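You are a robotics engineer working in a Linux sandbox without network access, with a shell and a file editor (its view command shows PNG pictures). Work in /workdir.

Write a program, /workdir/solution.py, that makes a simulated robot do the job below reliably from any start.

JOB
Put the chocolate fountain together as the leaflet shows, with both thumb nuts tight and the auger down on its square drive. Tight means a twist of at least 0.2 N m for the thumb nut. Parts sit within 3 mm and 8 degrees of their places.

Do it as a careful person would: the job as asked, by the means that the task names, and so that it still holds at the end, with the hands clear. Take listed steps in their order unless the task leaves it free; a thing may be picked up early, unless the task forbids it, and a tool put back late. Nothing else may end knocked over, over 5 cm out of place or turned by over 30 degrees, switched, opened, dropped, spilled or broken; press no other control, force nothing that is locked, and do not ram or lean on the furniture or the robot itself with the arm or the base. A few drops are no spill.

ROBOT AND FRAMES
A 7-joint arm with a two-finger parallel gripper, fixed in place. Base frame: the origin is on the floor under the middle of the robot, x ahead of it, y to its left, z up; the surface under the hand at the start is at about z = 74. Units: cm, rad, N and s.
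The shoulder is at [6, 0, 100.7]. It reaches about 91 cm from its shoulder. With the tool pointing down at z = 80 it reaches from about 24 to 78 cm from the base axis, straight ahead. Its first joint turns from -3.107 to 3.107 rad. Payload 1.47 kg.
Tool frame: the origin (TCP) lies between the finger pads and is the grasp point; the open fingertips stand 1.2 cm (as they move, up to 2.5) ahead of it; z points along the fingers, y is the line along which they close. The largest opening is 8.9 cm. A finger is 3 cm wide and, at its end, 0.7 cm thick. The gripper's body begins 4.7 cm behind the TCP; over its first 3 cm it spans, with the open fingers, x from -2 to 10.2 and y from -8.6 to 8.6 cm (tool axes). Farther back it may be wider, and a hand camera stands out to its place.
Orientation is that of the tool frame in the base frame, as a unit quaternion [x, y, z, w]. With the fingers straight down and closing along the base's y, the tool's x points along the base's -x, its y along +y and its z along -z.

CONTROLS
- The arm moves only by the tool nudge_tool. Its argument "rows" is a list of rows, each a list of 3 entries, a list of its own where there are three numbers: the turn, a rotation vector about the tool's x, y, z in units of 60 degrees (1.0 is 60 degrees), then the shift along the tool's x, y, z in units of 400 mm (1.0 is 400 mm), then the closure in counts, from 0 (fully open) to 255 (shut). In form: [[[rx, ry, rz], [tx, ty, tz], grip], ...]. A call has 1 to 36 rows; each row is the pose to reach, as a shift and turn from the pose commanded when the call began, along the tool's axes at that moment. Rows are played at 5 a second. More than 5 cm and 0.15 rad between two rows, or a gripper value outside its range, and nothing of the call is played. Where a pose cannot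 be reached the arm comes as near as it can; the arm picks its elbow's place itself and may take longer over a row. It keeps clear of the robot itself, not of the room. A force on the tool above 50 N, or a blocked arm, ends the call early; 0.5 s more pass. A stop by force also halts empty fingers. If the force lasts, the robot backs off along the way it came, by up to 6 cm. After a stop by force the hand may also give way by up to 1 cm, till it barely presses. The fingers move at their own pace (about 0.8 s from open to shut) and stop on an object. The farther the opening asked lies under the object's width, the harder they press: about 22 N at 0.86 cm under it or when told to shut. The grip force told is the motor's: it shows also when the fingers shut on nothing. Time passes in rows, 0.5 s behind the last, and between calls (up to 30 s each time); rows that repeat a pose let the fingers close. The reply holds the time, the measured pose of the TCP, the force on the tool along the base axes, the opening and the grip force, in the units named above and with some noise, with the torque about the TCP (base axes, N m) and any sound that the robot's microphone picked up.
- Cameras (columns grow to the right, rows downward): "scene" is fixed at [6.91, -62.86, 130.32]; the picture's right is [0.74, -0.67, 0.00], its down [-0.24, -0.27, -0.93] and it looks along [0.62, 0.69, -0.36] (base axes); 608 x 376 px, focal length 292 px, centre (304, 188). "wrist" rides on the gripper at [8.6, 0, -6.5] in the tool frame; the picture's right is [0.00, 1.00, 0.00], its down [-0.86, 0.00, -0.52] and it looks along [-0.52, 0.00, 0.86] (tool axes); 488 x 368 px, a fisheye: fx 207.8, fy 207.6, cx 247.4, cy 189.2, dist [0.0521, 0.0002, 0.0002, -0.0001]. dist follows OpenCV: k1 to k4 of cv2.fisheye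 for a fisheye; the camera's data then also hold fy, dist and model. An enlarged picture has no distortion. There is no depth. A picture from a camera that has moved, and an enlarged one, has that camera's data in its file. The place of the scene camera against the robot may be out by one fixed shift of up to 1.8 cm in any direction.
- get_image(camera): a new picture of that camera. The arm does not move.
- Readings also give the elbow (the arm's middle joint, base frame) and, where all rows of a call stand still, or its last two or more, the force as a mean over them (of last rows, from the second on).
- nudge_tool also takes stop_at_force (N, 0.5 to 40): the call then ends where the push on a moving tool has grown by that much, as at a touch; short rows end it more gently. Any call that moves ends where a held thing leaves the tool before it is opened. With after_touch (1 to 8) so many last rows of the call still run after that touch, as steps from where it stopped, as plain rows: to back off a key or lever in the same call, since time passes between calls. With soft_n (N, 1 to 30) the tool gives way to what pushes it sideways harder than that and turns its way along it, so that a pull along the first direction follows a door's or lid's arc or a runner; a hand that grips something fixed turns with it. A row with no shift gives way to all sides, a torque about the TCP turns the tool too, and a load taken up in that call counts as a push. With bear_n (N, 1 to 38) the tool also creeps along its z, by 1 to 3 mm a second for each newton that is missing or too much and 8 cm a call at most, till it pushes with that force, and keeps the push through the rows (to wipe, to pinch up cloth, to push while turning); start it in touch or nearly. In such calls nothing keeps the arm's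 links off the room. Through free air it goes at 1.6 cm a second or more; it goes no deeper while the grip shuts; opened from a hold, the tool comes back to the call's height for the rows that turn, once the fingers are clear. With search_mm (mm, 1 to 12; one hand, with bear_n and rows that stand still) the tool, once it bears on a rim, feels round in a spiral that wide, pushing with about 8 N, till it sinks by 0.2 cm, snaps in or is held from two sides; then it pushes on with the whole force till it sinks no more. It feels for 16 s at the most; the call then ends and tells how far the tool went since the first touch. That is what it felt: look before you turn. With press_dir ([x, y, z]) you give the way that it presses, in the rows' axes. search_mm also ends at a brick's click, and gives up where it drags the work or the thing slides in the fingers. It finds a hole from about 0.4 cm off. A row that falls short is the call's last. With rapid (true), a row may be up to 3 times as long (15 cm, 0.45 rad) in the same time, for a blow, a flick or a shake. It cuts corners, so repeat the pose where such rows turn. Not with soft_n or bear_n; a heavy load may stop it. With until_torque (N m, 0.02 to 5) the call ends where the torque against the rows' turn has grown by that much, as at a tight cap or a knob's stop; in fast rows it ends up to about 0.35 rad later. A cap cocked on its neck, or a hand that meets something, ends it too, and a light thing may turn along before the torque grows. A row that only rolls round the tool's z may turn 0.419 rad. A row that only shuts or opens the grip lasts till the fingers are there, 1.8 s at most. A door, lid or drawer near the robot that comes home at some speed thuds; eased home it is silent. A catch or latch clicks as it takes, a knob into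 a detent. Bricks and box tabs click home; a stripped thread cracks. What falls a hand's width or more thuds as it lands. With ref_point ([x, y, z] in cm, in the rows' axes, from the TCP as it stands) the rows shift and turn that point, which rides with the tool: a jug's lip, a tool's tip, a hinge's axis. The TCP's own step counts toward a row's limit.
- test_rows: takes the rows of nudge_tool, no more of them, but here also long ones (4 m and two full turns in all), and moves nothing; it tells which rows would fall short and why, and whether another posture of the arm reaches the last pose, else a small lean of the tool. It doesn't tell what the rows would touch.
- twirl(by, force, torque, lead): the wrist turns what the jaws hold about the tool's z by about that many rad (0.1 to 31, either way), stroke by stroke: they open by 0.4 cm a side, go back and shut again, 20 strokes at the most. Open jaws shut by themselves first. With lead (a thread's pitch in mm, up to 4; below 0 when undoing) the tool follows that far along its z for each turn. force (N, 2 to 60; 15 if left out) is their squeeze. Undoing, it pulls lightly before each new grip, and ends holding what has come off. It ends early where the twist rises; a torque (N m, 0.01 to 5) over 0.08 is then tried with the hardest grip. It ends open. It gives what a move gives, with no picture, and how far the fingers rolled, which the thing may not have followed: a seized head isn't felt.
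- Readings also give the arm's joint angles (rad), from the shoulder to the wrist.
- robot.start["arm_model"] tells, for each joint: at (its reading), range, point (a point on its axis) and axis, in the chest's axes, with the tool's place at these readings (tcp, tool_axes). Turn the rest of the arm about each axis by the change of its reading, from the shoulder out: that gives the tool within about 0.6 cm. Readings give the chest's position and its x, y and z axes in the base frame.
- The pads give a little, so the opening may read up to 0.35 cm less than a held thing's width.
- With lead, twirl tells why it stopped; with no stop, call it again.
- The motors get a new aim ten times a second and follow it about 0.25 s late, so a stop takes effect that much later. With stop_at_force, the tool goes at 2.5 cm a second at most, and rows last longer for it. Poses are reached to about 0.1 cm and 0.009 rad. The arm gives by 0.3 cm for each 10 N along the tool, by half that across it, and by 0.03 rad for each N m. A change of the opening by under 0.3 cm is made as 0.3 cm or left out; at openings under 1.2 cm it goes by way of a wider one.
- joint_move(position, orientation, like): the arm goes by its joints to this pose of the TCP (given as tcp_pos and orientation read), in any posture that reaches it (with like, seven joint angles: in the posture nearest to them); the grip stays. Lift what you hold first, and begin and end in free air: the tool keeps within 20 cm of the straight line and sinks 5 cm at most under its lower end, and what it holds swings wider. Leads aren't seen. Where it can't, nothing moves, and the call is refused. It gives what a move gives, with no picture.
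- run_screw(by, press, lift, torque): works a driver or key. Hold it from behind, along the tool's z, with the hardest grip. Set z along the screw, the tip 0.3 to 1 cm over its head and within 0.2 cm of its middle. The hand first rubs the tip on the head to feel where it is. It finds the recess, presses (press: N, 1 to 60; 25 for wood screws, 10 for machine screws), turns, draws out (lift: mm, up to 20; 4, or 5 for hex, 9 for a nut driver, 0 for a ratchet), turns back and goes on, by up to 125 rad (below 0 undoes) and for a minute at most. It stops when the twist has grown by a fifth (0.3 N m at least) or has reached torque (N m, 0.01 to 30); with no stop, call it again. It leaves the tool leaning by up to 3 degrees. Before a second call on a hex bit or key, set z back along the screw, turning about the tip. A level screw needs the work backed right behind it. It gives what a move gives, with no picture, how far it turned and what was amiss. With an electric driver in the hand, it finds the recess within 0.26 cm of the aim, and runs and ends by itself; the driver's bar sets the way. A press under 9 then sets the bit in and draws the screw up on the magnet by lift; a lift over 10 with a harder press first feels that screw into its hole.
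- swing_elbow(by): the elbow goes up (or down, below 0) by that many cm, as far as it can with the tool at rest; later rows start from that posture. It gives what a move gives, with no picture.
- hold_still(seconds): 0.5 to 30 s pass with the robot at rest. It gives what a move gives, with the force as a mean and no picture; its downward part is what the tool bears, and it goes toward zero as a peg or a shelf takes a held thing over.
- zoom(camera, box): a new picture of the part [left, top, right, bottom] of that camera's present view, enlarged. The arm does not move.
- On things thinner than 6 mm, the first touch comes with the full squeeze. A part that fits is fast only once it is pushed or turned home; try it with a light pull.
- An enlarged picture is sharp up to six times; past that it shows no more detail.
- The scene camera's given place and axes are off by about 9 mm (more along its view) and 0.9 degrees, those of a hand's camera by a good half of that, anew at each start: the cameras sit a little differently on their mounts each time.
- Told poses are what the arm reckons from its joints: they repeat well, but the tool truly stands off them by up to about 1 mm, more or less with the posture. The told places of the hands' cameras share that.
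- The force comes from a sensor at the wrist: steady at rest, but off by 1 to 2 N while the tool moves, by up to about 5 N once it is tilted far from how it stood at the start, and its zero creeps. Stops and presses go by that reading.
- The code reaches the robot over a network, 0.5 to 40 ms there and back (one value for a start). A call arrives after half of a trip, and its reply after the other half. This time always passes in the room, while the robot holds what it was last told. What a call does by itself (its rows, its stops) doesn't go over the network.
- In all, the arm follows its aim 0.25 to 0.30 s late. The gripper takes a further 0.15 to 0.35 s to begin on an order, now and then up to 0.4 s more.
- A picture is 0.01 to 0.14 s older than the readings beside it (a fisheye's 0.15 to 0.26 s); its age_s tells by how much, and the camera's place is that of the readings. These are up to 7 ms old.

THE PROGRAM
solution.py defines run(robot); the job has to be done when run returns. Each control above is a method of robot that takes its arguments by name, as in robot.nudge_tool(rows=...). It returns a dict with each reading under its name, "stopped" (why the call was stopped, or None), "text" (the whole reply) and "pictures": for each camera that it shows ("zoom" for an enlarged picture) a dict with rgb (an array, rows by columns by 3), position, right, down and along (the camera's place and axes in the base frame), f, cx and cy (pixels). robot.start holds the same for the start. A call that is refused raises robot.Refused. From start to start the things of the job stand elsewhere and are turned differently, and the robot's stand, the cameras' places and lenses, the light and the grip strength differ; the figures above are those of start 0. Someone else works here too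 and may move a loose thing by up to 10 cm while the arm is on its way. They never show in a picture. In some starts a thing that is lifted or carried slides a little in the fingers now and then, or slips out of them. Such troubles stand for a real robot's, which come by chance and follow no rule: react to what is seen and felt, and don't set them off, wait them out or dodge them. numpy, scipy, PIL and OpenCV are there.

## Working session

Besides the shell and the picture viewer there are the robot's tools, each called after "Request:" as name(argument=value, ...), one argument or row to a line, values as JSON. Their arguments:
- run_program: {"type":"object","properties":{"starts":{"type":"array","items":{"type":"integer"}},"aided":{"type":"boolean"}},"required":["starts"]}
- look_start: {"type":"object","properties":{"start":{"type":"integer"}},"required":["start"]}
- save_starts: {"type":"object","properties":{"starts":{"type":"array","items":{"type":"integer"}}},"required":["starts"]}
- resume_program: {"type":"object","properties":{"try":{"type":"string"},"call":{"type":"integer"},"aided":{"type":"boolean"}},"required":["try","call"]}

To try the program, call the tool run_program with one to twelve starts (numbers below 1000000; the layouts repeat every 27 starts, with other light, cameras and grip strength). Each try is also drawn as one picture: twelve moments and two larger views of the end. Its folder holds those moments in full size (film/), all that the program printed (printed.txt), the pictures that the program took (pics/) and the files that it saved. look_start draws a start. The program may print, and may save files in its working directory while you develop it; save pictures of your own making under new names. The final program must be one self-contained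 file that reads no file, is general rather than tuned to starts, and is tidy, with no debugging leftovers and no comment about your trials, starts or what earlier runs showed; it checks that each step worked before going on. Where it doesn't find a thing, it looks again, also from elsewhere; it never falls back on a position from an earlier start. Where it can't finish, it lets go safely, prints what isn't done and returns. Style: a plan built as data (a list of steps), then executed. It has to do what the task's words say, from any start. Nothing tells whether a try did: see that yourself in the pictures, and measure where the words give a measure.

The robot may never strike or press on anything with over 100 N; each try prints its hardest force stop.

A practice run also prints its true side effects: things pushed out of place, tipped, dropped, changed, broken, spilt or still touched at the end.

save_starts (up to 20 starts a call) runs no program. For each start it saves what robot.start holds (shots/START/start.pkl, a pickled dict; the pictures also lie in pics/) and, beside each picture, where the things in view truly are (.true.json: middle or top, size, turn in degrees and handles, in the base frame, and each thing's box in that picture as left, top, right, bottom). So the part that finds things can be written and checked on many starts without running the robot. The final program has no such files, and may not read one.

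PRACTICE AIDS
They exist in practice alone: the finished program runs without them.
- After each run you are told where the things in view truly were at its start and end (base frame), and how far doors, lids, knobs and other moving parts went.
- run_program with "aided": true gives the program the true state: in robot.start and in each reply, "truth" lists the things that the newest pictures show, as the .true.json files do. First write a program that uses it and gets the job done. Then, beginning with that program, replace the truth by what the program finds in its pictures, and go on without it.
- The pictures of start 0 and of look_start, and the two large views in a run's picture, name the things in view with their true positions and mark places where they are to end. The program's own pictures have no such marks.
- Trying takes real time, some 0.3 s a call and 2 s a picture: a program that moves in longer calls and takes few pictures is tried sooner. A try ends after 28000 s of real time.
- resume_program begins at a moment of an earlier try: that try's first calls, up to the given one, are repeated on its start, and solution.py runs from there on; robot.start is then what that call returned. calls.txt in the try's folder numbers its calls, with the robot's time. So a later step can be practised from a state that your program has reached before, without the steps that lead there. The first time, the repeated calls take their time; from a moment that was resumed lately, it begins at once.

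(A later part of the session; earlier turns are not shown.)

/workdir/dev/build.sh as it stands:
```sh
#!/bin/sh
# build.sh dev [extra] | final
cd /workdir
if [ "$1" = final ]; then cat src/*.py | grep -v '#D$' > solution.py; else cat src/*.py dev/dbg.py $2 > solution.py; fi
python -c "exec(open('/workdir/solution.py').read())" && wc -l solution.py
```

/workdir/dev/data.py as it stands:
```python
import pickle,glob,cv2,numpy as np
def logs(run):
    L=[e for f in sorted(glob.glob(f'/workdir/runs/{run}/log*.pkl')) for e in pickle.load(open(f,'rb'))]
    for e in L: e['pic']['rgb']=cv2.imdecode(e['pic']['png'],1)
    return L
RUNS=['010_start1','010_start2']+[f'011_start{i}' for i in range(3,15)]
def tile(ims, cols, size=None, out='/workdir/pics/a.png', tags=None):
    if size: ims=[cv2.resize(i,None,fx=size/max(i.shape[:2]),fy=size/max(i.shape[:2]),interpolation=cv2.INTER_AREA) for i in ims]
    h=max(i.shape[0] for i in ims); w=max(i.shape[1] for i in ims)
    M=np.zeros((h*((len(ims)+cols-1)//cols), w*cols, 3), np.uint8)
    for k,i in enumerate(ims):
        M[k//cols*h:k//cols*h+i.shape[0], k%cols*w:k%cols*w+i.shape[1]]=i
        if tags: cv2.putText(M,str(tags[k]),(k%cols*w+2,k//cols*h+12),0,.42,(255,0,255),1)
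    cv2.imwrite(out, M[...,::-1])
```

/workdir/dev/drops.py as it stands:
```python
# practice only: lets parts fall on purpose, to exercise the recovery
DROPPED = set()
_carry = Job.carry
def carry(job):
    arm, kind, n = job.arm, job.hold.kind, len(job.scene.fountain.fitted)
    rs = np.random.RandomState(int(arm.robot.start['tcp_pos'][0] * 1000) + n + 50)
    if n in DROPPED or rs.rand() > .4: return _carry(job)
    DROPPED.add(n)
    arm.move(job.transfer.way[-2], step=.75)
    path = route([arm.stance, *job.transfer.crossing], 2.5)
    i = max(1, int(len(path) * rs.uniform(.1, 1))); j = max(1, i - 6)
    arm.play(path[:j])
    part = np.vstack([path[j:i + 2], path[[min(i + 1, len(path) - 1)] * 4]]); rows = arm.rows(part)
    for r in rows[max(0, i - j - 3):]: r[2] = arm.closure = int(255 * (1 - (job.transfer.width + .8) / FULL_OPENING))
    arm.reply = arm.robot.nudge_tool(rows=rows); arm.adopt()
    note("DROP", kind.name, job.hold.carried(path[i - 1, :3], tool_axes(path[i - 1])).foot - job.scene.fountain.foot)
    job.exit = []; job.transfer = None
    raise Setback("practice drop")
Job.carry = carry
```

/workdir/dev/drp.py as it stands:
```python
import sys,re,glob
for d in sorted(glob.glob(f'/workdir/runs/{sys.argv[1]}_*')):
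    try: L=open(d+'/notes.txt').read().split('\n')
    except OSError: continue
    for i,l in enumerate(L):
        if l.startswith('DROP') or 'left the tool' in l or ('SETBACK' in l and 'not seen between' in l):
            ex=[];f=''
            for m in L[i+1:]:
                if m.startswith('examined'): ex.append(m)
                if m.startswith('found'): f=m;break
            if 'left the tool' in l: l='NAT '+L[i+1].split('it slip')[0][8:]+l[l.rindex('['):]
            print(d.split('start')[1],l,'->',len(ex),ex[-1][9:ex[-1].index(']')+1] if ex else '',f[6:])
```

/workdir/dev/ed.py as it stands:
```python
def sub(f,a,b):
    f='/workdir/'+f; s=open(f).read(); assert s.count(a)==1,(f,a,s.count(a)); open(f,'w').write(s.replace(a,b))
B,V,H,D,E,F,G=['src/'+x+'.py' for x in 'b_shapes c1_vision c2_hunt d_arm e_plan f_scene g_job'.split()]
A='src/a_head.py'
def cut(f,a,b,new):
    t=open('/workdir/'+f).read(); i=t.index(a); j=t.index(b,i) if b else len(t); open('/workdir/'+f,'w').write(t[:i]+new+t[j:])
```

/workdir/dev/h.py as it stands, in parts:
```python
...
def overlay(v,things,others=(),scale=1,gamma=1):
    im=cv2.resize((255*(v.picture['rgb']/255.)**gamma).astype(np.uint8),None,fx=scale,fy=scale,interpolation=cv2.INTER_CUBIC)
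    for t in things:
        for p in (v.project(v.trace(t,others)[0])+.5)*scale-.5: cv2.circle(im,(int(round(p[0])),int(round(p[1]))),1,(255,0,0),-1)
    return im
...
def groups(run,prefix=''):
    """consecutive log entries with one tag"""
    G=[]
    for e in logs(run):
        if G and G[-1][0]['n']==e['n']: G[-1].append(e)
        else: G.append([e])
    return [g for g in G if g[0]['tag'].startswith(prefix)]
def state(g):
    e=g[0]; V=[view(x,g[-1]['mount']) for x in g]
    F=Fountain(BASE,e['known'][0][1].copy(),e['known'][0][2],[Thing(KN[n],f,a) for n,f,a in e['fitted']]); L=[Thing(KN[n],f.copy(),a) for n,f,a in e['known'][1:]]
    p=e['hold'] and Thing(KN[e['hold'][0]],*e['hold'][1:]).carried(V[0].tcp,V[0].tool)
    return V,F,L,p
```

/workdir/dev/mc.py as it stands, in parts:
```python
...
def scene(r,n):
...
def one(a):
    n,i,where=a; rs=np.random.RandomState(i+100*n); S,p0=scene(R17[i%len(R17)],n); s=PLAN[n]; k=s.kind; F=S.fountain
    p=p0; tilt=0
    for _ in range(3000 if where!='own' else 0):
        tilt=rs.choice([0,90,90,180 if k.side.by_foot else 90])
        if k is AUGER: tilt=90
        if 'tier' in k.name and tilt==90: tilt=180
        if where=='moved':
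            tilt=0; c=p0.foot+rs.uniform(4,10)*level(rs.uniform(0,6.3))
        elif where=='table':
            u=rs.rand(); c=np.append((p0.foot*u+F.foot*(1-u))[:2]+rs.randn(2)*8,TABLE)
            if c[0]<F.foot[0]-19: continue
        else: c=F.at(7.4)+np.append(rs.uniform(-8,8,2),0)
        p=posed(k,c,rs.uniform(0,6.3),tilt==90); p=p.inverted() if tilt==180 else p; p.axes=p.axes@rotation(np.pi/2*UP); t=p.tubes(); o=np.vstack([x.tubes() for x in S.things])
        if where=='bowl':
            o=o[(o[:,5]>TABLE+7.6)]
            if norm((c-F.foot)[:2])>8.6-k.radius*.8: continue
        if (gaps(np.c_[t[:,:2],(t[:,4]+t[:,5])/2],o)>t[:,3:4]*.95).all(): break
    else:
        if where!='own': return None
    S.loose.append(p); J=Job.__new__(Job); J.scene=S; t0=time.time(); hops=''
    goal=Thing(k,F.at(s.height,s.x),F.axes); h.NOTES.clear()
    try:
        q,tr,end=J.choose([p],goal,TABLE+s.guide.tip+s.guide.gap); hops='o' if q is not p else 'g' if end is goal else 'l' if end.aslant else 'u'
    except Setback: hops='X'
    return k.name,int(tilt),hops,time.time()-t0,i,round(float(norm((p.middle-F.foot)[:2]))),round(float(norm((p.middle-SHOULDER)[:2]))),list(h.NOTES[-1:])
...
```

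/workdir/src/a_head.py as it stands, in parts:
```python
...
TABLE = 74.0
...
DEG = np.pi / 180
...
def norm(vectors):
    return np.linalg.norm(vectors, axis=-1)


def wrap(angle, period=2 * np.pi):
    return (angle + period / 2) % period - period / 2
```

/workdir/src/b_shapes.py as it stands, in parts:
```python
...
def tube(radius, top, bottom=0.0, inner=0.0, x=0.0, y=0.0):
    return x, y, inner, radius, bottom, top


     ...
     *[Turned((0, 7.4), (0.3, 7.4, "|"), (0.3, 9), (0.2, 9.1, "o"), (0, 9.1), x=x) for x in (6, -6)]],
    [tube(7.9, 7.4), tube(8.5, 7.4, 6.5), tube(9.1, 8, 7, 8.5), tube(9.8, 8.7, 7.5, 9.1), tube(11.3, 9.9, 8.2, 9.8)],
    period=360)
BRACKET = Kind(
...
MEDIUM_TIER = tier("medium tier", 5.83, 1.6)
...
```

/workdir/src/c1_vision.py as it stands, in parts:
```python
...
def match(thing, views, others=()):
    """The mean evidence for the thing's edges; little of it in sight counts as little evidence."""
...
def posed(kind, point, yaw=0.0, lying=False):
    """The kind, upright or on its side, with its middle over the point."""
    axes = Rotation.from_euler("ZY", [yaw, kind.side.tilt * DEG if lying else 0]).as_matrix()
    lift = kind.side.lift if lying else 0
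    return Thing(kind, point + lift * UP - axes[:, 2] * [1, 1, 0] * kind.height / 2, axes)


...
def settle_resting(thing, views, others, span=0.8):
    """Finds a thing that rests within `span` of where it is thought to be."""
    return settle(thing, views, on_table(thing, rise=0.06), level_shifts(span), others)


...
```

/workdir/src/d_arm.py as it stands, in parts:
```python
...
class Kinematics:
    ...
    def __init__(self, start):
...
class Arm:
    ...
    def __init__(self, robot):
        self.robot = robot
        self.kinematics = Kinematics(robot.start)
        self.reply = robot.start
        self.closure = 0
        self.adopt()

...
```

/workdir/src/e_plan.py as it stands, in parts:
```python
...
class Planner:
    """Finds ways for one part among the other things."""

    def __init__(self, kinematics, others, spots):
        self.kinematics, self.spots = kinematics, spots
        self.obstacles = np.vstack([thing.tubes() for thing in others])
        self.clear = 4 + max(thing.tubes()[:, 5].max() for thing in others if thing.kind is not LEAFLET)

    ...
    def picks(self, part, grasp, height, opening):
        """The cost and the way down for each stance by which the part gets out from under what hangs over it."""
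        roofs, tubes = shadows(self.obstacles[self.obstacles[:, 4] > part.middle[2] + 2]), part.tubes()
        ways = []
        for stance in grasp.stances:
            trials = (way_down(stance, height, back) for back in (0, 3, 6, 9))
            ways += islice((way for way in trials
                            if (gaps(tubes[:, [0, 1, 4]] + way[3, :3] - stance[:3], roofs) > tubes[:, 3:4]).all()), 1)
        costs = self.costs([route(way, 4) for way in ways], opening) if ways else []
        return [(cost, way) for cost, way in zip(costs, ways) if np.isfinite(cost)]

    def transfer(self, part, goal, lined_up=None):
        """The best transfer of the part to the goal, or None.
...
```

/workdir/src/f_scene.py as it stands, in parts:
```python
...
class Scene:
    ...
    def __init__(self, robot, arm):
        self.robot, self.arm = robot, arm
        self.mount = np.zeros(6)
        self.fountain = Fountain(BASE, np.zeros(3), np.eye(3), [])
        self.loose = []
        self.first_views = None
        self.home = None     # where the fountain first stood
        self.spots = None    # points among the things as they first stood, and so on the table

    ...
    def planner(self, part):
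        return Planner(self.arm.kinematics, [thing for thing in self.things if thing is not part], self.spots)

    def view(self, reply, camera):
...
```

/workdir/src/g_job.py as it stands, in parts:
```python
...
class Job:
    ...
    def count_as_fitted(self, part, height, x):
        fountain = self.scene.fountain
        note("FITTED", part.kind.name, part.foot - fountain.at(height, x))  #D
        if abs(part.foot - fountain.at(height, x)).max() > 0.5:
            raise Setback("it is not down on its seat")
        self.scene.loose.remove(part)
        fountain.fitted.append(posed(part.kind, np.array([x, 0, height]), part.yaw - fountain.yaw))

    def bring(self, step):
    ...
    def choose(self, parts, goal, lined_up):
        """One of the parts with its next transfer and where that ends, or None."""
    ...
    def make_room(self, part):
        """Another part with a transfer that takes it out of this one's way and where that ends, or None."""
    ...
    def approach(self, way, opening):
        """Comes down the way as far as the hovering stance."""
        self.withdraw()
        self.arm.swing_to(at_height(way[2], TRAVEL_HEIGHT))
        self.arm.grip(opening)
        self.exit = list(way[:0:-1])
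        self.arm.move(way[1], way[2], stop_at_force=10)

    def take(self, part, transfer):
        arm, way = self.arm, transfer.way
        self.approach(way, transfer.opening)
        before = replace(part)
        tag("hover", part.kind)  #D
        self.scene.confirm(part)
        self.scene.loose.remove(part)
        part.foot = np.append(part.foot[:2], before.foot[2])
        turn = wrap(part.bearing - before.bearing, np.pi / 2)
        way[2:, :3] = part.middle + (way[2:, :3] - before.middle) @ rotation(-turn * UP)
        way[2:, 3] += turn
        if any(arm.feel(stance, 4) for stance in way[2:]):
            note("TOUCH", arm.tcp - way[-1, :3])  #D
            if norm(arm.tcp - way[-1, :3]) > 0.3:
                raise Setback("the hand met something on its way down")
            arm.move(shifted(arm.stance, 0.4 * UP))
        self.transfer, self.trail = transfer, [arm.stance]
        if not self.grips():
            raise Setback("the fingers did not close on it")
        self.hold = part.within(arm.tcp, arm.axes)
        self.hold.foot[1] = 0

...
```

Request:
resume_program(
  try="020_start13",
  call=338,
  aided=true,
)

```text
start 13: the program ran to its end; ended at 2627 s after 946 calls; force stops 0; side effects: none; picture: runs/024_start13/film.png
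truly, at the start (base frame, cm): fountain base middle [46.4, 2.5, 78.9], turned 80.0 degrees; column bracket middle [49.9, -23.4, 75.8], turned -78.0 degrees; white auger middle [60.3, -15.7, 84.5], turned -93.0 degrees; steel column middle [65.9, -29.1, 82.5], turned 70.0 degrees; large tier middle [56.7, 27.8, 75.4], turned -76.0 degrees; black spacer middle [64.6, -3.4, 74.9], turned 111.0 degrees; medium tier middle [38.5, 26.7, 75.4], turned -100.0 degrees; black spacer middle [66.5, 11.2, 74.9], turned -160.0 degrees; small tier middle [40.0, -19.1, 75.4], turned 88.0 degrees; steel crown middle [42.4, 38.4, 75.5], turned -83.0 degrees; thumb nut middle [35.4, 37.2, 75.0], turned -127.0 degrees; thumb nut middle [54.1, 40.1, 75.0], turned -115.0 degrees; auger holder middle [60.3, -15.7, 75.5], turned -93.0 degrees; silver trophy middle [46.6, -37.3, 78.4], turned -89.0 degrees
truly, at the end (base frame, cm): fountain base middle [46.4, 2.5, 78.9], turned 80.0 degrees; column bracket middle [46.4, 2.5, 83.2], turned -100.0 degrees; white auger middle [60.3, -15.7, 84.5], turned -93.0 degrees; steel column middle [65.9, -29.1, 82.5], turned 70.0 degrees; large tier middle [56.7, 27.8, 75.4], turned -76.0 degrees; black spacer middle [64.6, -3.4, 74.9], turned 111.0 degrees; medium tier middle [38.5, 26.7, 75.4], turned -100.0 degrees; black spacer middle [66.5, 11.2, 74.9], turned -160.0 degrees; small tier middle [40.0, -19.1, 75.4], turned 88.0 degrees; steel crown middle [42.4, 38.4, 75.5], turned -83.0 degrees; thumb nut middle [45.4, -3.5, 82.9], turned 121.0 degrees; thumb nut middle [44.8, 8.2, 82.6], turned 92.0 degrees
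thumb nut: it is not where it was thought to be
thumb nut: the hand met something on its way down
thumb nut: the hand met something on its way down
thumb nut: the hand met something on its way down
thumb nut: the hand met something on its way down
thumb nut: the hand met something on its way down
thumb nut: the hand met something on its way down
thumb nut: the hand met something on its way down
Not fitted: thumb nut, thumb nut, auger
```

```bash
cd /workdir/runs; grep -v -E "^stock|^examined" 024_start13/notes.txt | cut -c1-170 | sed -n 1,32p; cd ../dev; cat > w1.py <<'EOF'
from h import *
ims=[];tags=[]
G=[g for g in groups('024_start13') if g[0]['tag'].split()[0] in ('hover','measure','done','loose')]
for g in G[:10]:
    V,F,L,p=state(g); ims.append((255*(V[1].picture['rgb']/255)**.6).astype(np.uint8)); tags.append(g[0]['tag'])
tile(ims,5,240,tags=tags)
EOF
python w1.py
```

```text
found bracket 0.64 0 [-0.04 -0.12  0.11] y0.1 t0
found thumb nut 0.68 90 [ 0.01 -0.19  0.08] y-0.0 t90
found thumb nut 0.29 88 [ -7.02 -16.    -7.17] y-0.0 t0
SURVEY [ 0.45  0.39 -0.8   0.4  -0.49 -0.03] 13 base [-0.02 -0.23  0.07] y7.4 t0
FITTED bracket [-0.02  0.11  0.04]
PLAN thumb nut stand 20.30 1.60 [ 44.  17.  77.  53. -45.] [ 52. -32.  77.  42.  45.] 6.00 [(40, 15), (0, 6), (6, 6)]
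PLAN thumb nut fit 9.60 1.60 [ 53. -30.  77.  50.   0.] [41. 11. 86. 79.  0.] 0.00 [(12, 4), (0, 15), (23, 15)]
hover thumb nut 0.67 [ 0.04 -0.03  0.08] y-0.0 t90
width -0.14
set down [ 0.06 -0.04  0.07]
done thumb nut 0.75 [ 0.04 -0.05  0.03] y0.0 t0
PLAN thumb nut fit 9.60 1.60 [ 53. -30.  77.  42.   0.] [41. 11. 86. 79.  0.] 0.00 [(12, 4), (0, 15), (23, 15)]
hover thumb nut 0.70 [ 0.03 -0.04 -0.  ] y0.0 t0
width -0.14
measure thumb nut 0.67 0.81 0.70 moved [-0.03 -0.07  0.01] tilt 0.44 err [-0.02  0.04  0.03] y0.0 t0 guide [-0.74 -0.04  0.07] y7.1 t0
measure thumb nut 0.62 0.75 0.63 moved [-0.   -0.02  0.03] tilt 0.34 err [-0.04 -0.06  0.09] y0.0 t0 guide [-0.8  -0.07  0.07] y7.4 t0
left thumb nut 0.58
measure thumb nut 0.55 0.80 0.61 moved [0.01 0.02 0.03] tilt 0.41 err [-0.05 -0.01  0.08] y0.0 t0 guide [-0.8  -0.05  0.09] y7.4 t0
BLOCKED [0.01 0.05 0.59]
BEAR {}  [0.09 0.04 0.03] [-2.8, -0.5, 8.6]
BLOCKED [0.1  0.04 0.63]
BEAR {'search_mm': 4}  it sank and bears again, or is held from t [-0.41 -0.2  -0.62] [0.2, -0.1, 1.0]
done thumb nut 0.15 [ 2.21 -0.32  0.97] y0.0 t90
SETBACK thumb nut it is not where it was thought to be 1186.90
found thumb nut 0.69 90 [-0.04 -0.15  0.12] y-0.0 t90
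found thumb nut 0.32 60 [ 2.49  3.34 -3.17] y-0.0 t90
SURVEY [ 0.45  0.39 -0.8   0.4  -0.49 -0.03] 12 base [-0.02 -0.16  0.07] y7.6 t0
PLAN thumb nut lay 45.90 1.60 [ 40.  12.  85. 259.   0.] [ 53. -30.  77.  70.   0.] 0.00 [(29, 7), (0, -2), (7, -2)]
PLAN thumb nut stand 10.60 1.60 [ 55. -31.  77. 166.  28.] [ 52. -32.  77. 212. -62.] 0.00 [(0, 4), (0, 5), (4, 5)]
hover thumb nut 0.64 [ 0.01 -0.06  0.12] y-0.0 t90
TOUCH [ 0.02 -0.01  0.88]
SETBACK thumb nut the hand met something on its way down 1390.20
```

View /workdir/pics/a.png

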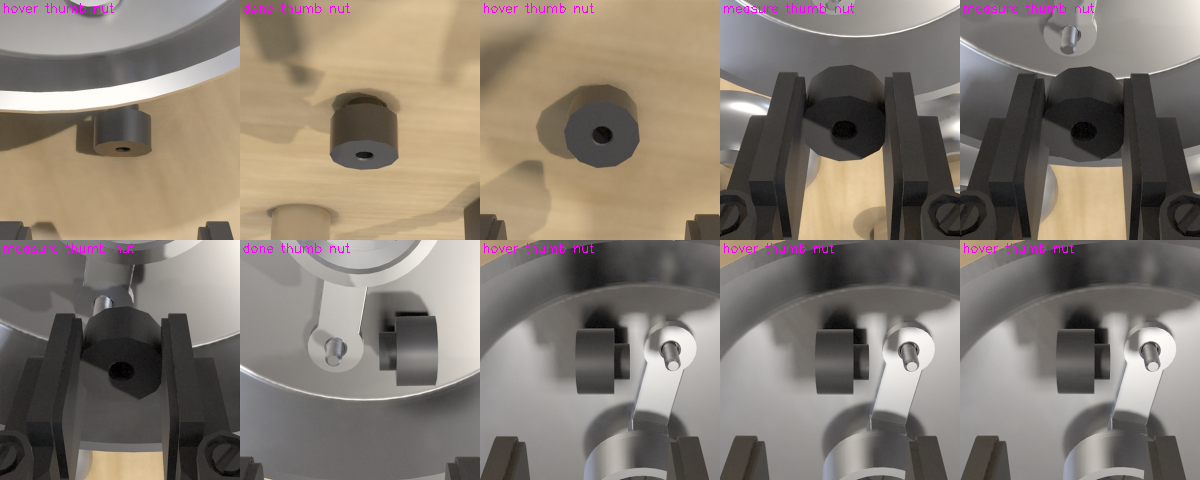

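```bash
cd /workdir/dev; python - <<'EOF'
from ed import *
sub(B,'''tube(11.3, 9.9, 8.2, 9.8)],
    period=360)''','''tube(11.3, 9.9, 8.2, 9.8),
     *[tube(0.35, 9.1, x=x) for x in (-6, 0, 6)]], period=360)''')
sub(G,'''        fountain.fitted.append(posed(part.kind, np.array([x, 0, height]), part.yaw - fountain.yaw))
''','''        yaw = part.yaw - fountain.yaw
        askew = wrap(yaw, 2 * np.pi / part.kind.keys) if part.kind.keys else 0
        fountain.fitted.append(posed(part.kind, np.array([x, 0, height]), yaw - askew + np.clip(askew, -DEG, DEG)))
''')
sub(E,'''    def __init__(self, kinematics, others, spots):
        self.kinematics, self.spots = kinematics, spots
''','''    def __init__(self, kinematics, others, spots, tried):
        self.kinematics, self.spots, self.tried = kinematics, spots, tried
''')
sub(E,'''        return [(cost, way) for cost, way in zip(costs, ways) if np.isfinite(cost)]
''','''        return [(cost + 25 * self.repeats(way[-1]), way) for cost, way in zip(costs, ways) if np.isfinite(cost)]

    def repeats(self, stance):
        """How often much the same grasp has been tried."""
        return sum(norm((stance - tried)[:3]) < 1 and norm(wrap(stance - tried)[3:]) < 0.25 for tried in self.tried)
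''')
sub(F,'''        return Planner(self.arm.kinematics, [thing for thing in self.things if thing is not part], self.spots)
''','''        others = [thing for thing in self.things if thing is not part]
        return Planner(self.arm.kinematics, others, self.spots, self.tried)
''')
sub(F,'''        self.first_views = None
''','''        self.tried = []      # the stances of the grasps so far
        self.first_views = None
''')
sub(G,'''        self.approach(way, transfer.opening)
''','''        self.scene.tried.append(way[-1].copy())
        self.approach(way, transfer.opening)
''')
s=open('mc.py').read().replace("J.choose([p],goal,TABLE+s.guide.tip+s.guide.gap);","J.choose([p],goal,TABLE+s.guide.tip+s.guide.gap) or J.make_room(p);").replace("except Setback:","except TypeError:"); open('mc.py','w').write(s)
EOF
python mc.py own "(0,1,2,3)" 15; cd ..; sed -i 's/+ n + 50)/+ n + 150)/; s/rs.uniform(.1, 1)/rs.uniform(.45, 1)/; s/rs.rand() > .4/rs.rand() > .35/' dev/drops.py; dev/build.sh dev dev/drops.py
```

```text
0 bracket {'0g': 15} tmax 1 []
1 thumb nut {'0g': 15} tmax 1 []
2 thumb nut {'0g': 15} tmax 1 []
3 auger {'0g': 15} tmax 1 []
1896 solution.py
```

Request:
run_program(
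  starts=[0,4,5,7,17,18,19],
  aided=true,
)

```text
start 0: the program ran to its end; ended at 3010 s after 1156 calls; force stops 0; side effects: none; picture: runs/025_start0/film.png
truly, at the start (base frame, cm): fountain base middle [52.8, 9.6, 78.9], turned -85.0 degrees; column bracket middle [61.2, -14.8, 75.8], turned -114.0 degrees; white auger middle [71.5, -9.5, 84.5], turned -95.0 degrees; steel column middle [73.6, 7.9, 82.5], turned -155.0 degrees; large tier middle [65.0, 35.0, 75.4], turned -79.0 degrees; black spacer middle [49.5, -7.9, 74.9], turned -74.0 degrees; medium tier middle [48.6, 30.3, 75.4], turned -86.0 degrees; black spacer middle [42.8, -10.6, 74.9], turned -78.0 degrees; small tier middle [46.3, -20.8, 75.4], turned -69.0 degrees; steel crown middle [51.4, 42.6, 75.5], turned -74.0 degrees; thumb nut middle [36.7, 34.1, 75.0], turned -175.0 degrees; thumb nut middle [37.6, 14.2, 75.0], turned 159.0 degrees; silver trophy middle [53.5, -30.0, 78.4], turned -85.0 degrees; auger holder middle [71.5, -9.5, 75.5], turned -95.0 degrees
truly, at the end (base frame, cm): fountain base middle [52.8, 9.6, 78.9], turned -86.0 degrees; column bracket middle [52.8, 9.6, 83.2], turned -86.0 degrees; white auger middle [52.8, 9.6, 91.3], turned -86.0 degrees; steel column middle [52.8, 9.6, 91.5], turned -156.0 degrees; large tier middle [52.8, 9.6, 88.0], turned -101.0 degrees; medium tier middle [52.8, 9.6, 92.6], turned -135.0 degrees; black spacer middle [52.8, 9.6, 94.9], turned -51.0 degrees; small tier middle [52.8, 9.6, 97.2], turned -34.0 degrees; steel crown middle [52.8, 9.6, 100.3], turned -163.0 degrees; thumb nut middle [52.3, 15.6, 82.9], turned -69.0 degrees; thumb nut middle [53.2, 3.6, 82.9], turned 68.0 degrees
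bracket: practice drop
thumb nut: practice drop
thumb nut: it slipped out of the fingers
thumb nut: it could not be brought to its seat
medium tier: practice drop
crown: practice drop
The fountain is assembled.

start 4: the program ran to its end; ended at 2931 s after 1285 calls; force stops 0; side effects: cf small on the floor; picture: runs/025_start4/film.png
truly, at the start (base frame, cm): fountain base middle [52.6, -2.7, 78.9], turned 70.0 degrees; column bracket middle [60.1, -29.6, 75.8], turned -87.0 degrees; white auger middle [72.0, -16.4, 84.5], turned -69.0 degrees; steel column middle [73.5, -38.3, 82.5], turned 71.0 degrees; large tier middle [71.0, 19.7, 75.4], turned 4.0 degrees; black spacer middle [48.5, -25.2, 74.9], turned -28.0 degrees; medium tier middle [73.9, -2.8, 75.4], turned 176.0 degrees; black spacer middle [60.8, -45.7, 74.9], turned -134.0 degrees; small tier middle [42.7, -35.9, 75.4], turned 144.0 degrees; steel crown middle [56.5, 21.5, 75.5], turned 178.0 degrees; thumb nut middle [51.6, 32.3, 75.0], turned -125.0 degrees; thumb nut middle [48.6, 24.2, 75.0], turned 63.0 degrees; silver trophy middle [52.5, -44.8, 78.4], turned -97.0 degrees; auger holder middle [72.0, -16.4, 75.5], turned -69.0 degrees
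truly, at the end (base frame, cm): fountain base middle [52.6, -2.7, 78.9], turned 70.0 degrees; column bracket middle [52.7, -2.7, 83.2], turned -110.0 degrees; white auger middle [52.6, -2.6, 91.3], turned -20.0 degrees; steel column middle [52.7, -2.6, 91.5], turned 101.0 degrees; large tier middle [52.7, -2.6, 88.0], turned -16.0 degrees; medium tier middle [52.7, -2.6, 92.6], turned 173.0 degrees; black spacer middle [52.7, -2.6, 94.9], turned -95.0 degrees; small tier middle [13.0, 126.9, 1.4], turned 34.0 degrees; steel crown middle [56.5, 21.5, 75.5], turned 178.0 degrees; thumb nut middle [54.6, 3.0, 82.9], turned -47.0 degrees
bracket: the fingers did not close on it
thumb nut: practice drop
small tier: practice drop
small tier: it is nowhere to be seen
small tier: it is nowhere to be seen
small tier: it is nowhere to be seen
small tier: it is nowhere to be seen
small tier: it is nowhere to be seen
small tier: it is nowhere to be seen
small tier: it is nowhere to be seen
Not fitted: small tier, crown

start 5: the program ran to its end; ended at 1686 s after 874 calls; force stops 0; side effects: cf nut1 on the floor; picture: runs/025_start5/film.png
truly, at the start (base frame, cm): fountain base middle [52.6, 5.7, 78.9], turned 88.0 degrees; column bracket middle [62.4, -31.3, 75.8], turned 1.0 degrees; white auger middle [64.0, -15.4, 84.5], turned -89.0 degrees; steel column middle [73.9, -16.5, 82.5], turned -53.0 degrees; large tier middle [69.6, 32.3, 75.4], turned -119.0 degrees; black spacer middle [50.2, -13.1, 74.9], turned -72.0 degrees; medium tier middle [44.2, 25.6, 75.4], turned -94.0 degrees; black spacer middle [38.8, -11.8, 74.9], turned 69.0 degrees; small tier middle [42.0, -22.7, 75.4], turned 78.0 degrees; steel crown middle [45.6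, 37.7, 75.5], turned -122.0 degrees; thumb nut middle [37.6, 44.4, 75.0], turned -48.0 degrees; thumb nut middle [36.2, 7.9, 75.0], turned -46.0 degrees
truly, at the end (base frame, cm): fountain base middle [52.6, 5.7, 78.9], turned 88.0 degrees; column bracket middle [52.6, 5.6, 83.2], turned 88.0 degrees; white auger middle [64.0, -15.4, 84.5], turned -89.0 degrees; steel column middle [73.9, -16.5, 82.5], turned -53.0 degrees; large tier middle [69.6, 32.3, 75.4], turned -119.0 degrees; black spacer middle [50.2, -13.1, 74.9], turned -72.0 degrees; medium tier middle [44.2, 25.6, 75.4], turned -94.0 degrees; black spacer middle [38.8, -11.8, 74.9], turned 69.0 degrees; small tier middle [42.0, -22.7, 75.4], turned 78.0 degrees; steel crown middle [45.6, 37.7, 75.5], turned -122.0 degrees; thumb nut middle [52.8, 11.7, 82.9], turned -104.0 degrees
thumb nut: practice drop
thumb nut: it is nowhere to be seen
thumb nut: it is nowhere to be seen
thumb nut: it is nowhere to be seen
thumb nut: it is nowhere to be seen
thumb nut: it is nowhere to be seen
thumb nut: it is nowhere to be seen
thumb nut: it is nowhere to be seen
thumb nut: it is nowhere to be seen
Not fitted: thumb nut, auger, column, large tier, spacer, medium tier, spacer, small tier, crown

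start 7: the program ran to its end; ended at 1854 s after 941 calls; force stops 0; side effects: cf nut1 on the floor; picture: runs/025_start7/film.png
truly, at the start (base frame, cm): fountain base middle [51.9, 15.4, 78.9], turned -83.0 degrees; column bracket middle [73.2, -19.0, 75.8], turned -62.0 degrees; white auger middle [69.2, -4.5, 84.5], turned -54.0 degrees; steel column middle [66.6, 25.9, 82.5], turned 68.0 degrees; large tier middle [63.5, 38.5, 75.4], turned 1.0 degrees; black spacer middle [70.7, 6.0, 74.9], turned 129.0 degrees; medium tier middle [45.8, 36.4, 75.4], turned 2.0 degrees; black spacer middle [43.5, -17.0, 74.9], turned 40.0 degrees; small tier middle [49.3, -5.4, 75.4], turned -56.0 degrees; steel crown middle [51.0, 49.9, 75.5], turned -86.0 degrees; thumb nut middle [39.9, 51.3, 75.0], turned 84.0 degrees; thumb nut middle [33.4, 46.6, 75.0], turned -145.0 degrees; auger holder middle [69.2, -4.5, 75.5], turned -54.0 degrees; silver trophy middle [53.9, -24.2, 78.4], turned -83.0 degrees
truly, at the end (base frame, cm): fountain base middle [51.9, 15.3, 78.9], turned -84.0 degrees; column bracket middle [52.0, 15.4, 83.2], turned -84.0 degrees; white auger middle [69.2, -4.5, 84.5], turned -54.0 degrees; steel column middle [66.6, 25.9, 82.5], turned 68.0 degrees; large tier middle [63.5, 38.5, 75.4], turned 1.0 degrees; black spacer middle [70.7, 6.0, 74.9], turned 129.0 degrees; medium tier middle [45.8, 36.4, 75.4], turned 2.0 degrees; black spacer middle [43.5, -17.0, 74.9], turned 40.0 degrees; small tier middle [49.3, -5.4, 75.4], turned -56.0 degrees; steel crown middle [51.0, 49.9, 75.5], turned -86.0 degrees; thumb nut middle [52.6, 9.4, 82.9], turned 9.0 degrees
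bracket: practice drop
thumb nut: practice drop
thumb nut: it is nowhere to be seen
thumb nut: it is nowhere to be seen
thumb nut: it is nowhere to be seen
thumb nut: it is nowhere to be seen
thumb nut: it is nowhere to be seen
thumb nut: it is nowhere to be seen
thumb nut: it is nowhere to be seen
thumb nut: it is nowhere to be seen
Not fitted: thumb nut, auger, column, large tier, spacer, medium tier, spacer, small tier, crown

start 17: the program ran to its end; ended at 2275 s after 840 calls; force stops 0; side effects: cf medium on the floor; picture: runs/025_start17/film.png
truly, at the start (base frame, cm): fountain base middle [43.9, 1.6, 78.9], turned -90.0 degrees; column bracket middle [44.4, -20.2, 75.8], turned -64.0 degrees; white auger middle [56.2, -16.6, 84.5], turned -72.0 degrees; steel column middle [74.4, -17.9, 82.5], turned -54.0 degrees; large tier middle [48.2, 22.8, 75.4], turned -89.0 degrees; black spacer middle [56.9, -27.6, 74.9], turned 105.0 degrees; medium tier middle [33.2, 24.0, 75.4], turned -91.0 degrees; black spacer middle [26.7, -6.9, 74.9], turned -119.0 degrees; small tier middle [30.5, -23.6, 75.4], turned -79.0 degrees; steel crown middle [57.0, 36.3, 75.5], turned 60.0 degrees; thumb nut middle [26.2, 33.2, 75.0], turned -1.0 degrees; thumb nut middle [33.7, 36.5, 75.0], turned 110.0 degrees
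truly, at the end (base frame, cm): fountain base middle [43.9, 1.5, 78.9], turned -91.0 degrees; column bracket middle [43.9, 1.6, 83.2], turned -90.0 degrees; white auger middle [43.9, 1.5, 91.3], turned -91.0 degrees; steel column middle [43.9, 1.5, 91.5], turned -34.0 degrees; large tier middle [43.8, 1.5, 88.0], turned -117.0 degrees; black spacer middle [56.9, -27.6, 74.9], turned 105.0 degrees; black spacer middle [43.9, 1.5, 90.3], turned -101.0 degrees; small tier middle [30.5, -23.6, 75.4], turned -79.0 degrees; steel crown middle [57.0, 36.3, 75.5], turned 60.0 degrees; thumb nut middle [43.8, -4.5, 82.9], turned -90.0 degrees; silver trophy middle [37.8, -36.6, 78.4], turned -91.0 degrees; green t-shirt middle [39.0, -62.7, 76.6], its own corners (two of the hem, then the upper outer ends) [[40.7, -63.6, 74.1], [37.4, -57.6, 74.1], [35.3, -54.0, 74.5], [45.4, -70.2, 74.1]], the middle of its top edge [39.2, -51.3, 74.1], 24% lying open; auger holder middle [56.2, -16.6, 75.5], turned -72.0 degrees
bracket: it is not where it was thought to be
thumb nut: practice drop
medium tier: practice drop
medium tier: there was no way to take it
medium tier: there was no way to take it
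medium tier: there was no way to take it
medium tier: there was no way to take it
medium tier: there was no way to take it
medium tier: there was no way to take it
medium tier: there was no way to take it
Not fitted: medium tier, spacer, small tier, crown

start 18: the program ran to its end; ended at 886 s after 431 calls; force stops 0; side effects: none; picture: runs/025_start18/film.png
truly, at the start (base frame, cm): fountain base middle [57.5, 4.0, 78.9], turned -79.0 degrees; column bracket middle [77.5, -1.5, 75.8], turned 115.0 degrees; white auger middle [70.5, -15.1, 84.5], turned -85.0 degrees; steel column middle [77.2, -24.1, 82.5], turned 9.0 degrees; large tier middle [69.7, 34.6, 75.4], turned 97.0 degrees; black spacer middle [63.5, -21.4, 74.9], turned -164.0 degrees; medium tier middle [47.3, 24.3, 75.4], turned -86.0 degrees; black spacer middle [51.0, -16.0, 74.9], turned 53.0 degrees; small tier middle [48.0, -36.5, 75.4], turned -137.0 degrees; steel crown middle [56.8, 34.2, 75.5], turned -88.0 degrees; thumb nut middle [58.8, 26.6, 75.0], turned 121.0 degrees; thumb nut middle [49.8, 34.5, 75.0], turned 47.0 degrees; silver trophy middle [59.5, -35.1, 78.4], turned -86.0 degrees; auger holder middle [70.5, -15.1, 75.5], turned -85.0 degrees
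truly, at the end (base frame, cm): fountain base middle [57.5, 4.0, 78.9], turned -79.0 degrees; column bracket middle [70.5, -9.4, 75.8], turned -123.0 degrees; white auger middle [48.9, -24.0, 83.9], turned -62.0 degrees; steel column middle [77.2, -24.1, 82.5], turned 9.0 degrees; large tier middle [69.7, 34.6, 75.4], turned 97.0 degrees; black spacer middle [60.9, -24.1, 74.9], turned -164.0 degrees; medium tier middle [47.3, 24.3, 75.4], turned -86.0 degrees; black spacer middle [51.0, -16.0, 74.9], turned 53.0 degrees; small tier middle [48.0, -36.5, 75.4], turned -137.0 degrees; steel crown middle [56.8, 34.2, 75.5], turned -88.0 degrees; thumb nut middle [58.8, 26.6, 75.0], turned 121.0 degrees; thumb nut middle [49.8, 34.5, 75.0], turned 47.0 degrees; silver trophy middle [59.5, -35.1, 78.4], turned -86.0 degrees
bracket: the fingers did not close on it
bracket: practice drop
bracket: there was no way to take it
bracket: there was no way to take it
bracket: there was no way to take it
bracket: there was no way to take it
bracket: there was no way to take it
bracket: there was no way to take it
Not fitted: bracket, thumb nut, thumb nut, auger, column, large tier, spacer, medium tier, spacer, small tier, crown

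start 19: the program ran to its end; ended at 1926 s after 674 calls; force stops 0; side effects: none; picture: runs/025_start19/film.png
truly, at the start (base frame, cm): fountain base middle [46.9, -6.7, 78.9], turned -11.0 degrees; column bracket middle [47.5, -30.4, 75.8], turned -102.0 degrees; white auger middle [66.4, -18.0, 84.5], turned -126.0 degrees; steel column middle [61.2, -42.0, 82.5], turned 82.0 degrees; large tier middle [62.6, 14.0, 75.4], turned -93.0 degrees; black spacer middle [70.6, -7.1, 74.9], turned 32.0 degrees; medium tier middle [42.6, 14.6, 75.4], turned 97.0 degrees; black spacer middle [41.2, -24.9, 74.9], turned -96.0 degrees; small tier middle [34.1, -41.3, 75.4], turned -19.0 degrees; steel crown middle [55.0, 29.0, 75.5], turned 68.0 degrees; thumb nut middle [42.0, 25.9, 75.0], turned 144.0 degrees; thumb nut middle [45.2, 32.1, 75.0], turned 42.0 degrees
truly, at the end (base frame, cm): fountain base middle [46.9, -6.7, 78.9], turned -11.0 degrees; column bracket middle [46.9, -6.7, 83.2], turned 169.0 degrees; white auger middle [46.8, -6.7, 91.3], turned -101.0 degrees; steel column middle [46.9, -6.7, 91.5], turned 112.0 degrees; large tier middle [46.9, -6.8, 88.0], turned -113.0 degrees; medium tier middle [46.9, -6.8, 92.6], turned 66.0 degrees; small tier middle [46.9, -6.7, 97.2], turned 24.0 degrees; steel crown middle [46.9, -6.8, 100.3], turned 28.0 degrees; thumb nut middle [41.0, -5.5, 82.9], turned -23.0 degrees; auger holder middle [66.4, -18.0, 75.5], turned -126.0 degrees
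bracket: practice drop
thumb nut: the fingers did not close on it
medium tier: it does not come free
The fountain is assembled.
```

```bash
cd /workdir/runs; python ../dev/drp.py 025 | sed 's/ y[-0-9.]*//' | cut -c1-130; echo; grep -B4 "not come free" 025_start19/notes.txt | cut -c1-220; grep -B3 -A3 "bracket it is not where" 025_start17/notes.txt | cut -c1-160; echo; grep -E "^(found|set down|SETBACK|hover thumb)" 025_start0/notes.txt | sed -n 3,26p | cut -c1-100
```

```text
0 DROP bracket [  7.4  -17.51  13.39] -> 1 [ 60.82 -12.71  75.92] bracket 0.84 0 [-0.08 -0.01  0.12] t0
0 DROP thumb nut [-9.04 12.49 13.89] -> 1 [42.65 26.16 74.88] thumb nut 0.72 180 [-0.04 -0.09  0.16] t180
0 NAT thumb nut [ 59.41 -16.6   77.43] -> 1 [ 61.97 -18.45  74.92] thumb nut 0.74 90 [-0.07  0.03  0.13] t90
0 DROP medium tier [-8.26 15.71 33.96] -> 1 [44.02 27.1  75.54] medium tier 0.83 0 [ 0.02 -0.    0.14] t0
0 DROP crown [-0.72 17.35 15.48] -> 1 [50.95 22.13 75.64] crown 0.82 0 [-0.05 -0.07  0.14] t0
17 DROP thumb nut [-2.06 20.86 14.46] -> 1 [40.79 25.36 75.14] thumb nut 0.74 0 [ 0.04 -0.11  0.09] t0
17 DROP medium tier [ 0.09  2.17 34.19] -> 4 [29.23 37.22 75.41] medium tier 0.48 135 [ -9.31 -72.36  83.23] t180
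18 DROP bracket [ 15.45 -11.9   24.32] -> 1 [70.45 -9.36 76.04] bracket 0.63 180 [-0.05 -0.02  0.29] t180
19 DROP bracket [ 1.78 -7.95 13.46] -> 1 [ 54.65 -26.74  75.88] bracket 0.84 0 [ 0.15 -0.04  0.08] t0
4 DROP thumb nut [-3.74 17.58  8.16] -> 1 [49.15 15.51 75.07] thumb nut 0.77 0 [0.07 0.02 0.06] t0
4 DROP small tier [ -0.67 -18.38  22.39] -> 1 [ 41.56 -16.45  75.29] small tier 0.91 180 
5 DROP thumb nut [-16.41   2.29  14.4 ] -> 3 [52.8  11.62 82.92] thumb nut 0.25 68 [  7.35 -19.31  -0.03] t0
7 DROP bracket [ 13.43 -23.4   24.44] -> 1 [ 65.8  -11.48  75.9 ] bracket 0.83 0 [ 0.   -0.08  0.1 ] t0
7 DROP thumb nut [-8.79  8.77 14.98] -> 3 [52.71  9.3  83.11] thumb nut 0.28 82 [  9.18 -55.25   0.81] t0

hover medium tier 0.43 [ 0.26 -0.13 -0.43] y-0.0 t0
STOP  [0.08 0.21 0.46] [-2.3, 0.5, 11.9] [42.59 15.64 78.33]
width 0.02
STOP  [-0.1  -0.19 -0.51] [0.0, -0.2, 0.0] [42.41 15.24 79.86]
SETBACK medium tier it does not come free 1500.80
SURVEY [ 0.17 -0.26 -0.28 -0.49 -0.14  1.03] 14 base [-0.04 -0.06  0.08] y-0.5 t0
PLAN bracket fit 6.60 1.60 [ 43. -28.  78. 144.   0.] [38.  2. 85. 88.  0.] 0.00 [(0, 4), (0, 14), (22, 14)]
hover bracket 0.09 [ 4.68 -6.41 -0.12] y-0.8 t0
SETBACK bracket it is not where it was thought to be 109.70
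examined [ 40.4  -13.21  75.92] [(0, 0.84), (0, 0.84), (0, 0.84), (0, 0.5), (0, 0.48)]
found bracket 0.84 0 [-0.1  -0.11  0.12] y-0.4 t0
SURVEY [ 0.17 -0.26 -0.28 -0.49 -0.14  1.03] 14 base [-0.03 -0.03  0.09] y-0.3 t0

hover thumb nut 0.75 [ 0.2  -0.06 -0.03] y0.0 t0
hover thumb nut 0.75 [ 0.1  -0.15 -0.04] y-0.0 t0
SETBACK thumb nut practice drop 720.30
found thumb nut 0.72 180 [-0.04 -0.09  0.16] y-0.0 t180
hover thumb nut 0.46 [-0.22 -0.11  0.1 ] y-0.0 t180
set down [0.   0.02 0.2 ]
found thumb nut 0.72 90 [-0.03 -0.01  0.12] y0.0 t90
hover thumb nut 0.64 [-0.14  0.11  0.09] y0.0 t90
SETBACK thumb nut it slipped out of the fingers 1022.20
found thumb nut 0.74 90 [-0.07  0.03  0.13] y-0.0 t90
hover thumb nut 0.68 [-0.15  0.1   0.07] y-0.0 t90
set down [ 0.01 -0.04  0.07]
found thumb nut 0.75 90 [-0.06 -0.01  0.15] y-0.0 t90
hover thumb nut 0.76 [-0.01  0.04  0.08] y-0.0 t90
set down [-0.01  0.02  0.15]
found thumb nut 0.69 90 [-0.03  0.03  0.13] y0.0 t90
hover thumb nut 0.62 [-0.01  0.09  0.12] y0.0 t90
set down [ 0.01 -0.02  0.06]
found thumb nut 0.70 90 [-0.06  0.02  0.14] y0.0 t90
hover thumb nut 0.80 [-0.08  0.07  0.06] y0.0 t90
set down [ 0.01 -0.04 -0.08]
hover thumb nut 0.70 [ 0.11  0.17 -0.03] y0.0 t0
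SETBACK thumb nut it could not be brought to its seat 1703.50
SETBACK medium tier practice drop 2442.50
```

```bash
cd /workdir/runs; grep -B12 "not come free" 025_start19/notes.txt | cut -c1-170 | head -9; echo; awk '/slipped out/{f=1} /could not be brought/{f=0} f' 025_start0/notes.txt | grep -E "^(PLAN|examined)" | cut -c1-130; echo; grep -E "^(PLAN|examined|SETBACK)" 025_start18/notes.txt | cut -c1-140 | head -12;  grep -m1 "PLAN bracket" 025_start7/notes.txt; cd ../dev; cat > w1.py <<'EOF'
from h import *
ims=[];tags=[]
for g in groups('025_start19','hover medium'):
    V,F,L,p=state(g); t=[x for x in L if x.kind is MEDIUM_TIER][0]; a=t.foot.copy(); m0=match(t,V,[F]); s=settle_resting(t,V,[F]); print(m0,s,t.foot-a)
    ims+=[overlay(v,[t]) for v in V[1:]]
tile(ims,4,330)
EOF
python w1.py
```

```text
hover spacer 0.82 [0.22 0.02 0.01] y0.0 t0
width -0.01
measure spacer 0.77 0.72 0.65 moved [0.05 0.03 0.28] tilt 2.90 err [0.14 0.12 0.19] y0.0 t0 guide [0.03 0.06 0.03] y0.0 t0
measure spacer 0.79 0.71 0.63 moved [-0.03 -0.03  0.01] tilt 0.19 err [0.14 0.1  0.15] y0.0 t3 guide [0.03 0.05 0.03] y0.0 t0
left spacer 0.13
done spacer 0.63 [ 0.08  0.18 -0.02] y0.0 t0
FITTED spacer [ 0.    0.02 -0.01]
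PLAN medium tier fit 5.40 1.60 [ 40.  23.  78. 267.  45.] [ 42.  -8.  96. 268.  45.] 0.00 [(13, 5), (0, 35), (20, 35)]
hover medium tier 0.43 [ 0.26 -0.13 -0.43] y-0.0 t0

examined [ 61.97 -18.45  74.92] [(90, 0.74), (54, 0.41), (14, 0.4), (17, 0.39), (140, 0.36)]
PLAN thumb nut lay 10.20 1.60 [ 59. -18.  77. 167.   0.] [ 58. -18.  77. 158.   0.] 0.00 [(1, 4), (0, 5), (0, 5)]
PLAN thumb nut stand 21.00 1.60 [ 59. -19.  77. 154.  28.] [ 56. -18.  77. 178. -62.] 0.00 [(0, 4), (0, 5), (4, 5)]
examined [ 61.35 -18.22  74.89] [(90, 0.75), (0, 0.39), (96, 0.37), (60, 0.37), (67, 0.35)]
PLAN thumb nut lay 8.50 1.60 [ 56. -18.  77. 338.  28.] [ 56. -17.  77. 337.  28.] 0.00 [(0, 4), (0, 5), (0, 5)]
PLAN thumb nut stand 21.00 1.60 [ 59. -19.  77. 154.  28.] [ 56. -18.  77. 178. -62.] 0.00 [(0, 4), (0, 5), (4, 5)]
examined [ 61.26 -18.04  74.86] [(90, 0.69), (17, 0.4), (9, 0.36), (22, 0.36), (53, 0.36)]
PLAN thumb nut lay 11.60 1.60 [ 58. -18.  77.  67.   0.] [ 58. -18.  77.  58.   0.] 0.00 [(0, 4), (0, 5), (0, 5)]
PLAN thumb nut stand 21.00 1.60 [ 59. -19.  77. 154.  28.] [ 56. -18.  77. 178. -62.] 0.00 [(0, 4), (0, 5), (4, 5)]
examined [ 61.19 -18.22  74.78] [(90, 0.7), (12, 0.37), (0, 0.37), (97, 0.36), (45, 0.34)]
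PLAN thumb nut stand 17.50 1.60 [ 59. -19.  77. 150.  28.] [ 52. -17.  77. 197. -62.] 0.00 [(0, 4), (0, 5), (8, 5)]
PLAN thumb nut fit 10.20 1.60 [ 54. -16.  77.  46.   0.] [49. 19. 86. 71.  0.] 0.00 [(9, 4), (0, 15), (22, 15)]
PLAN thumb nut fit 10.20 1.60 [ 54. -16.  77.  43.   0.] [49. 19. 86. 71.  0.] 0.00 [(9, 4), (0, 15), (22, 15)]

PLAN bracket fit 9.00 1.60 [ 71.  -1.  78. 296.  15.] [ 52.   5.  85. 275.  15.] 0.00 [(0, 4), (0, 14), (21, 14)]
SETBACK bracket the fingers did not close on it 117.20
examined [79.36 -8.6  75.91] [(0, 0.84), (0, 0.84), (0, 0.84), (0, 0.84), (0, 0.43)]
PLAN bracket fit 11.30 1.60 [ 74.  -6.  78. 301.  15.] [ 52.   5.  86. 275.  15.] 0.00 [(3, 14), (4, 24), (19, 24), (0, 24)]
SETBACK bracket practice drop 262.90
examined [70.45 -9.36 76.04] [(180, 0.63), (180, 0.63), (175, 0.62), (177, 0.6), (177, 0.6)]
examined [ 68.31 -15.69  84.4 ] [(16, 0.67), (16, 0.66), (16, 0.66), (16, 0.65), (16, 0.63)]
PLAN auger stand 4.40 1.60 [ 61. -16.  95.  29.  41.] [ 49. -30.  95.  50.  25.] 0.00 [(8, 9), (0, 5), (11, 5)]
PLAN spacer stand 13.30 1.60 [ 62. -20.  77.  60. -15.] [ 60. -23.  77.  63. -15.] 0.00 [(4, 4), (0, 5), (0, 5)]
SETBACK bracket there was no way to take it 507.90
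SETBACK bracket there was no way to take it 572.50
SETBACK bracket there was no way to take it 647.00
PLAN bracket fit 6.40 1.60 [ 70. -16.  78. 133.   0.] [48. 18. 85. 82.  0.] 0.00 [(3, 14), (4, 25), (36, 25), (0, 25)]
0.19534041497340834 0.432763844468423 [ 0.185 -0.242  0.176]
0.620854462226827 0.7004090495438745 [-0.007  0.081  0.024]
```

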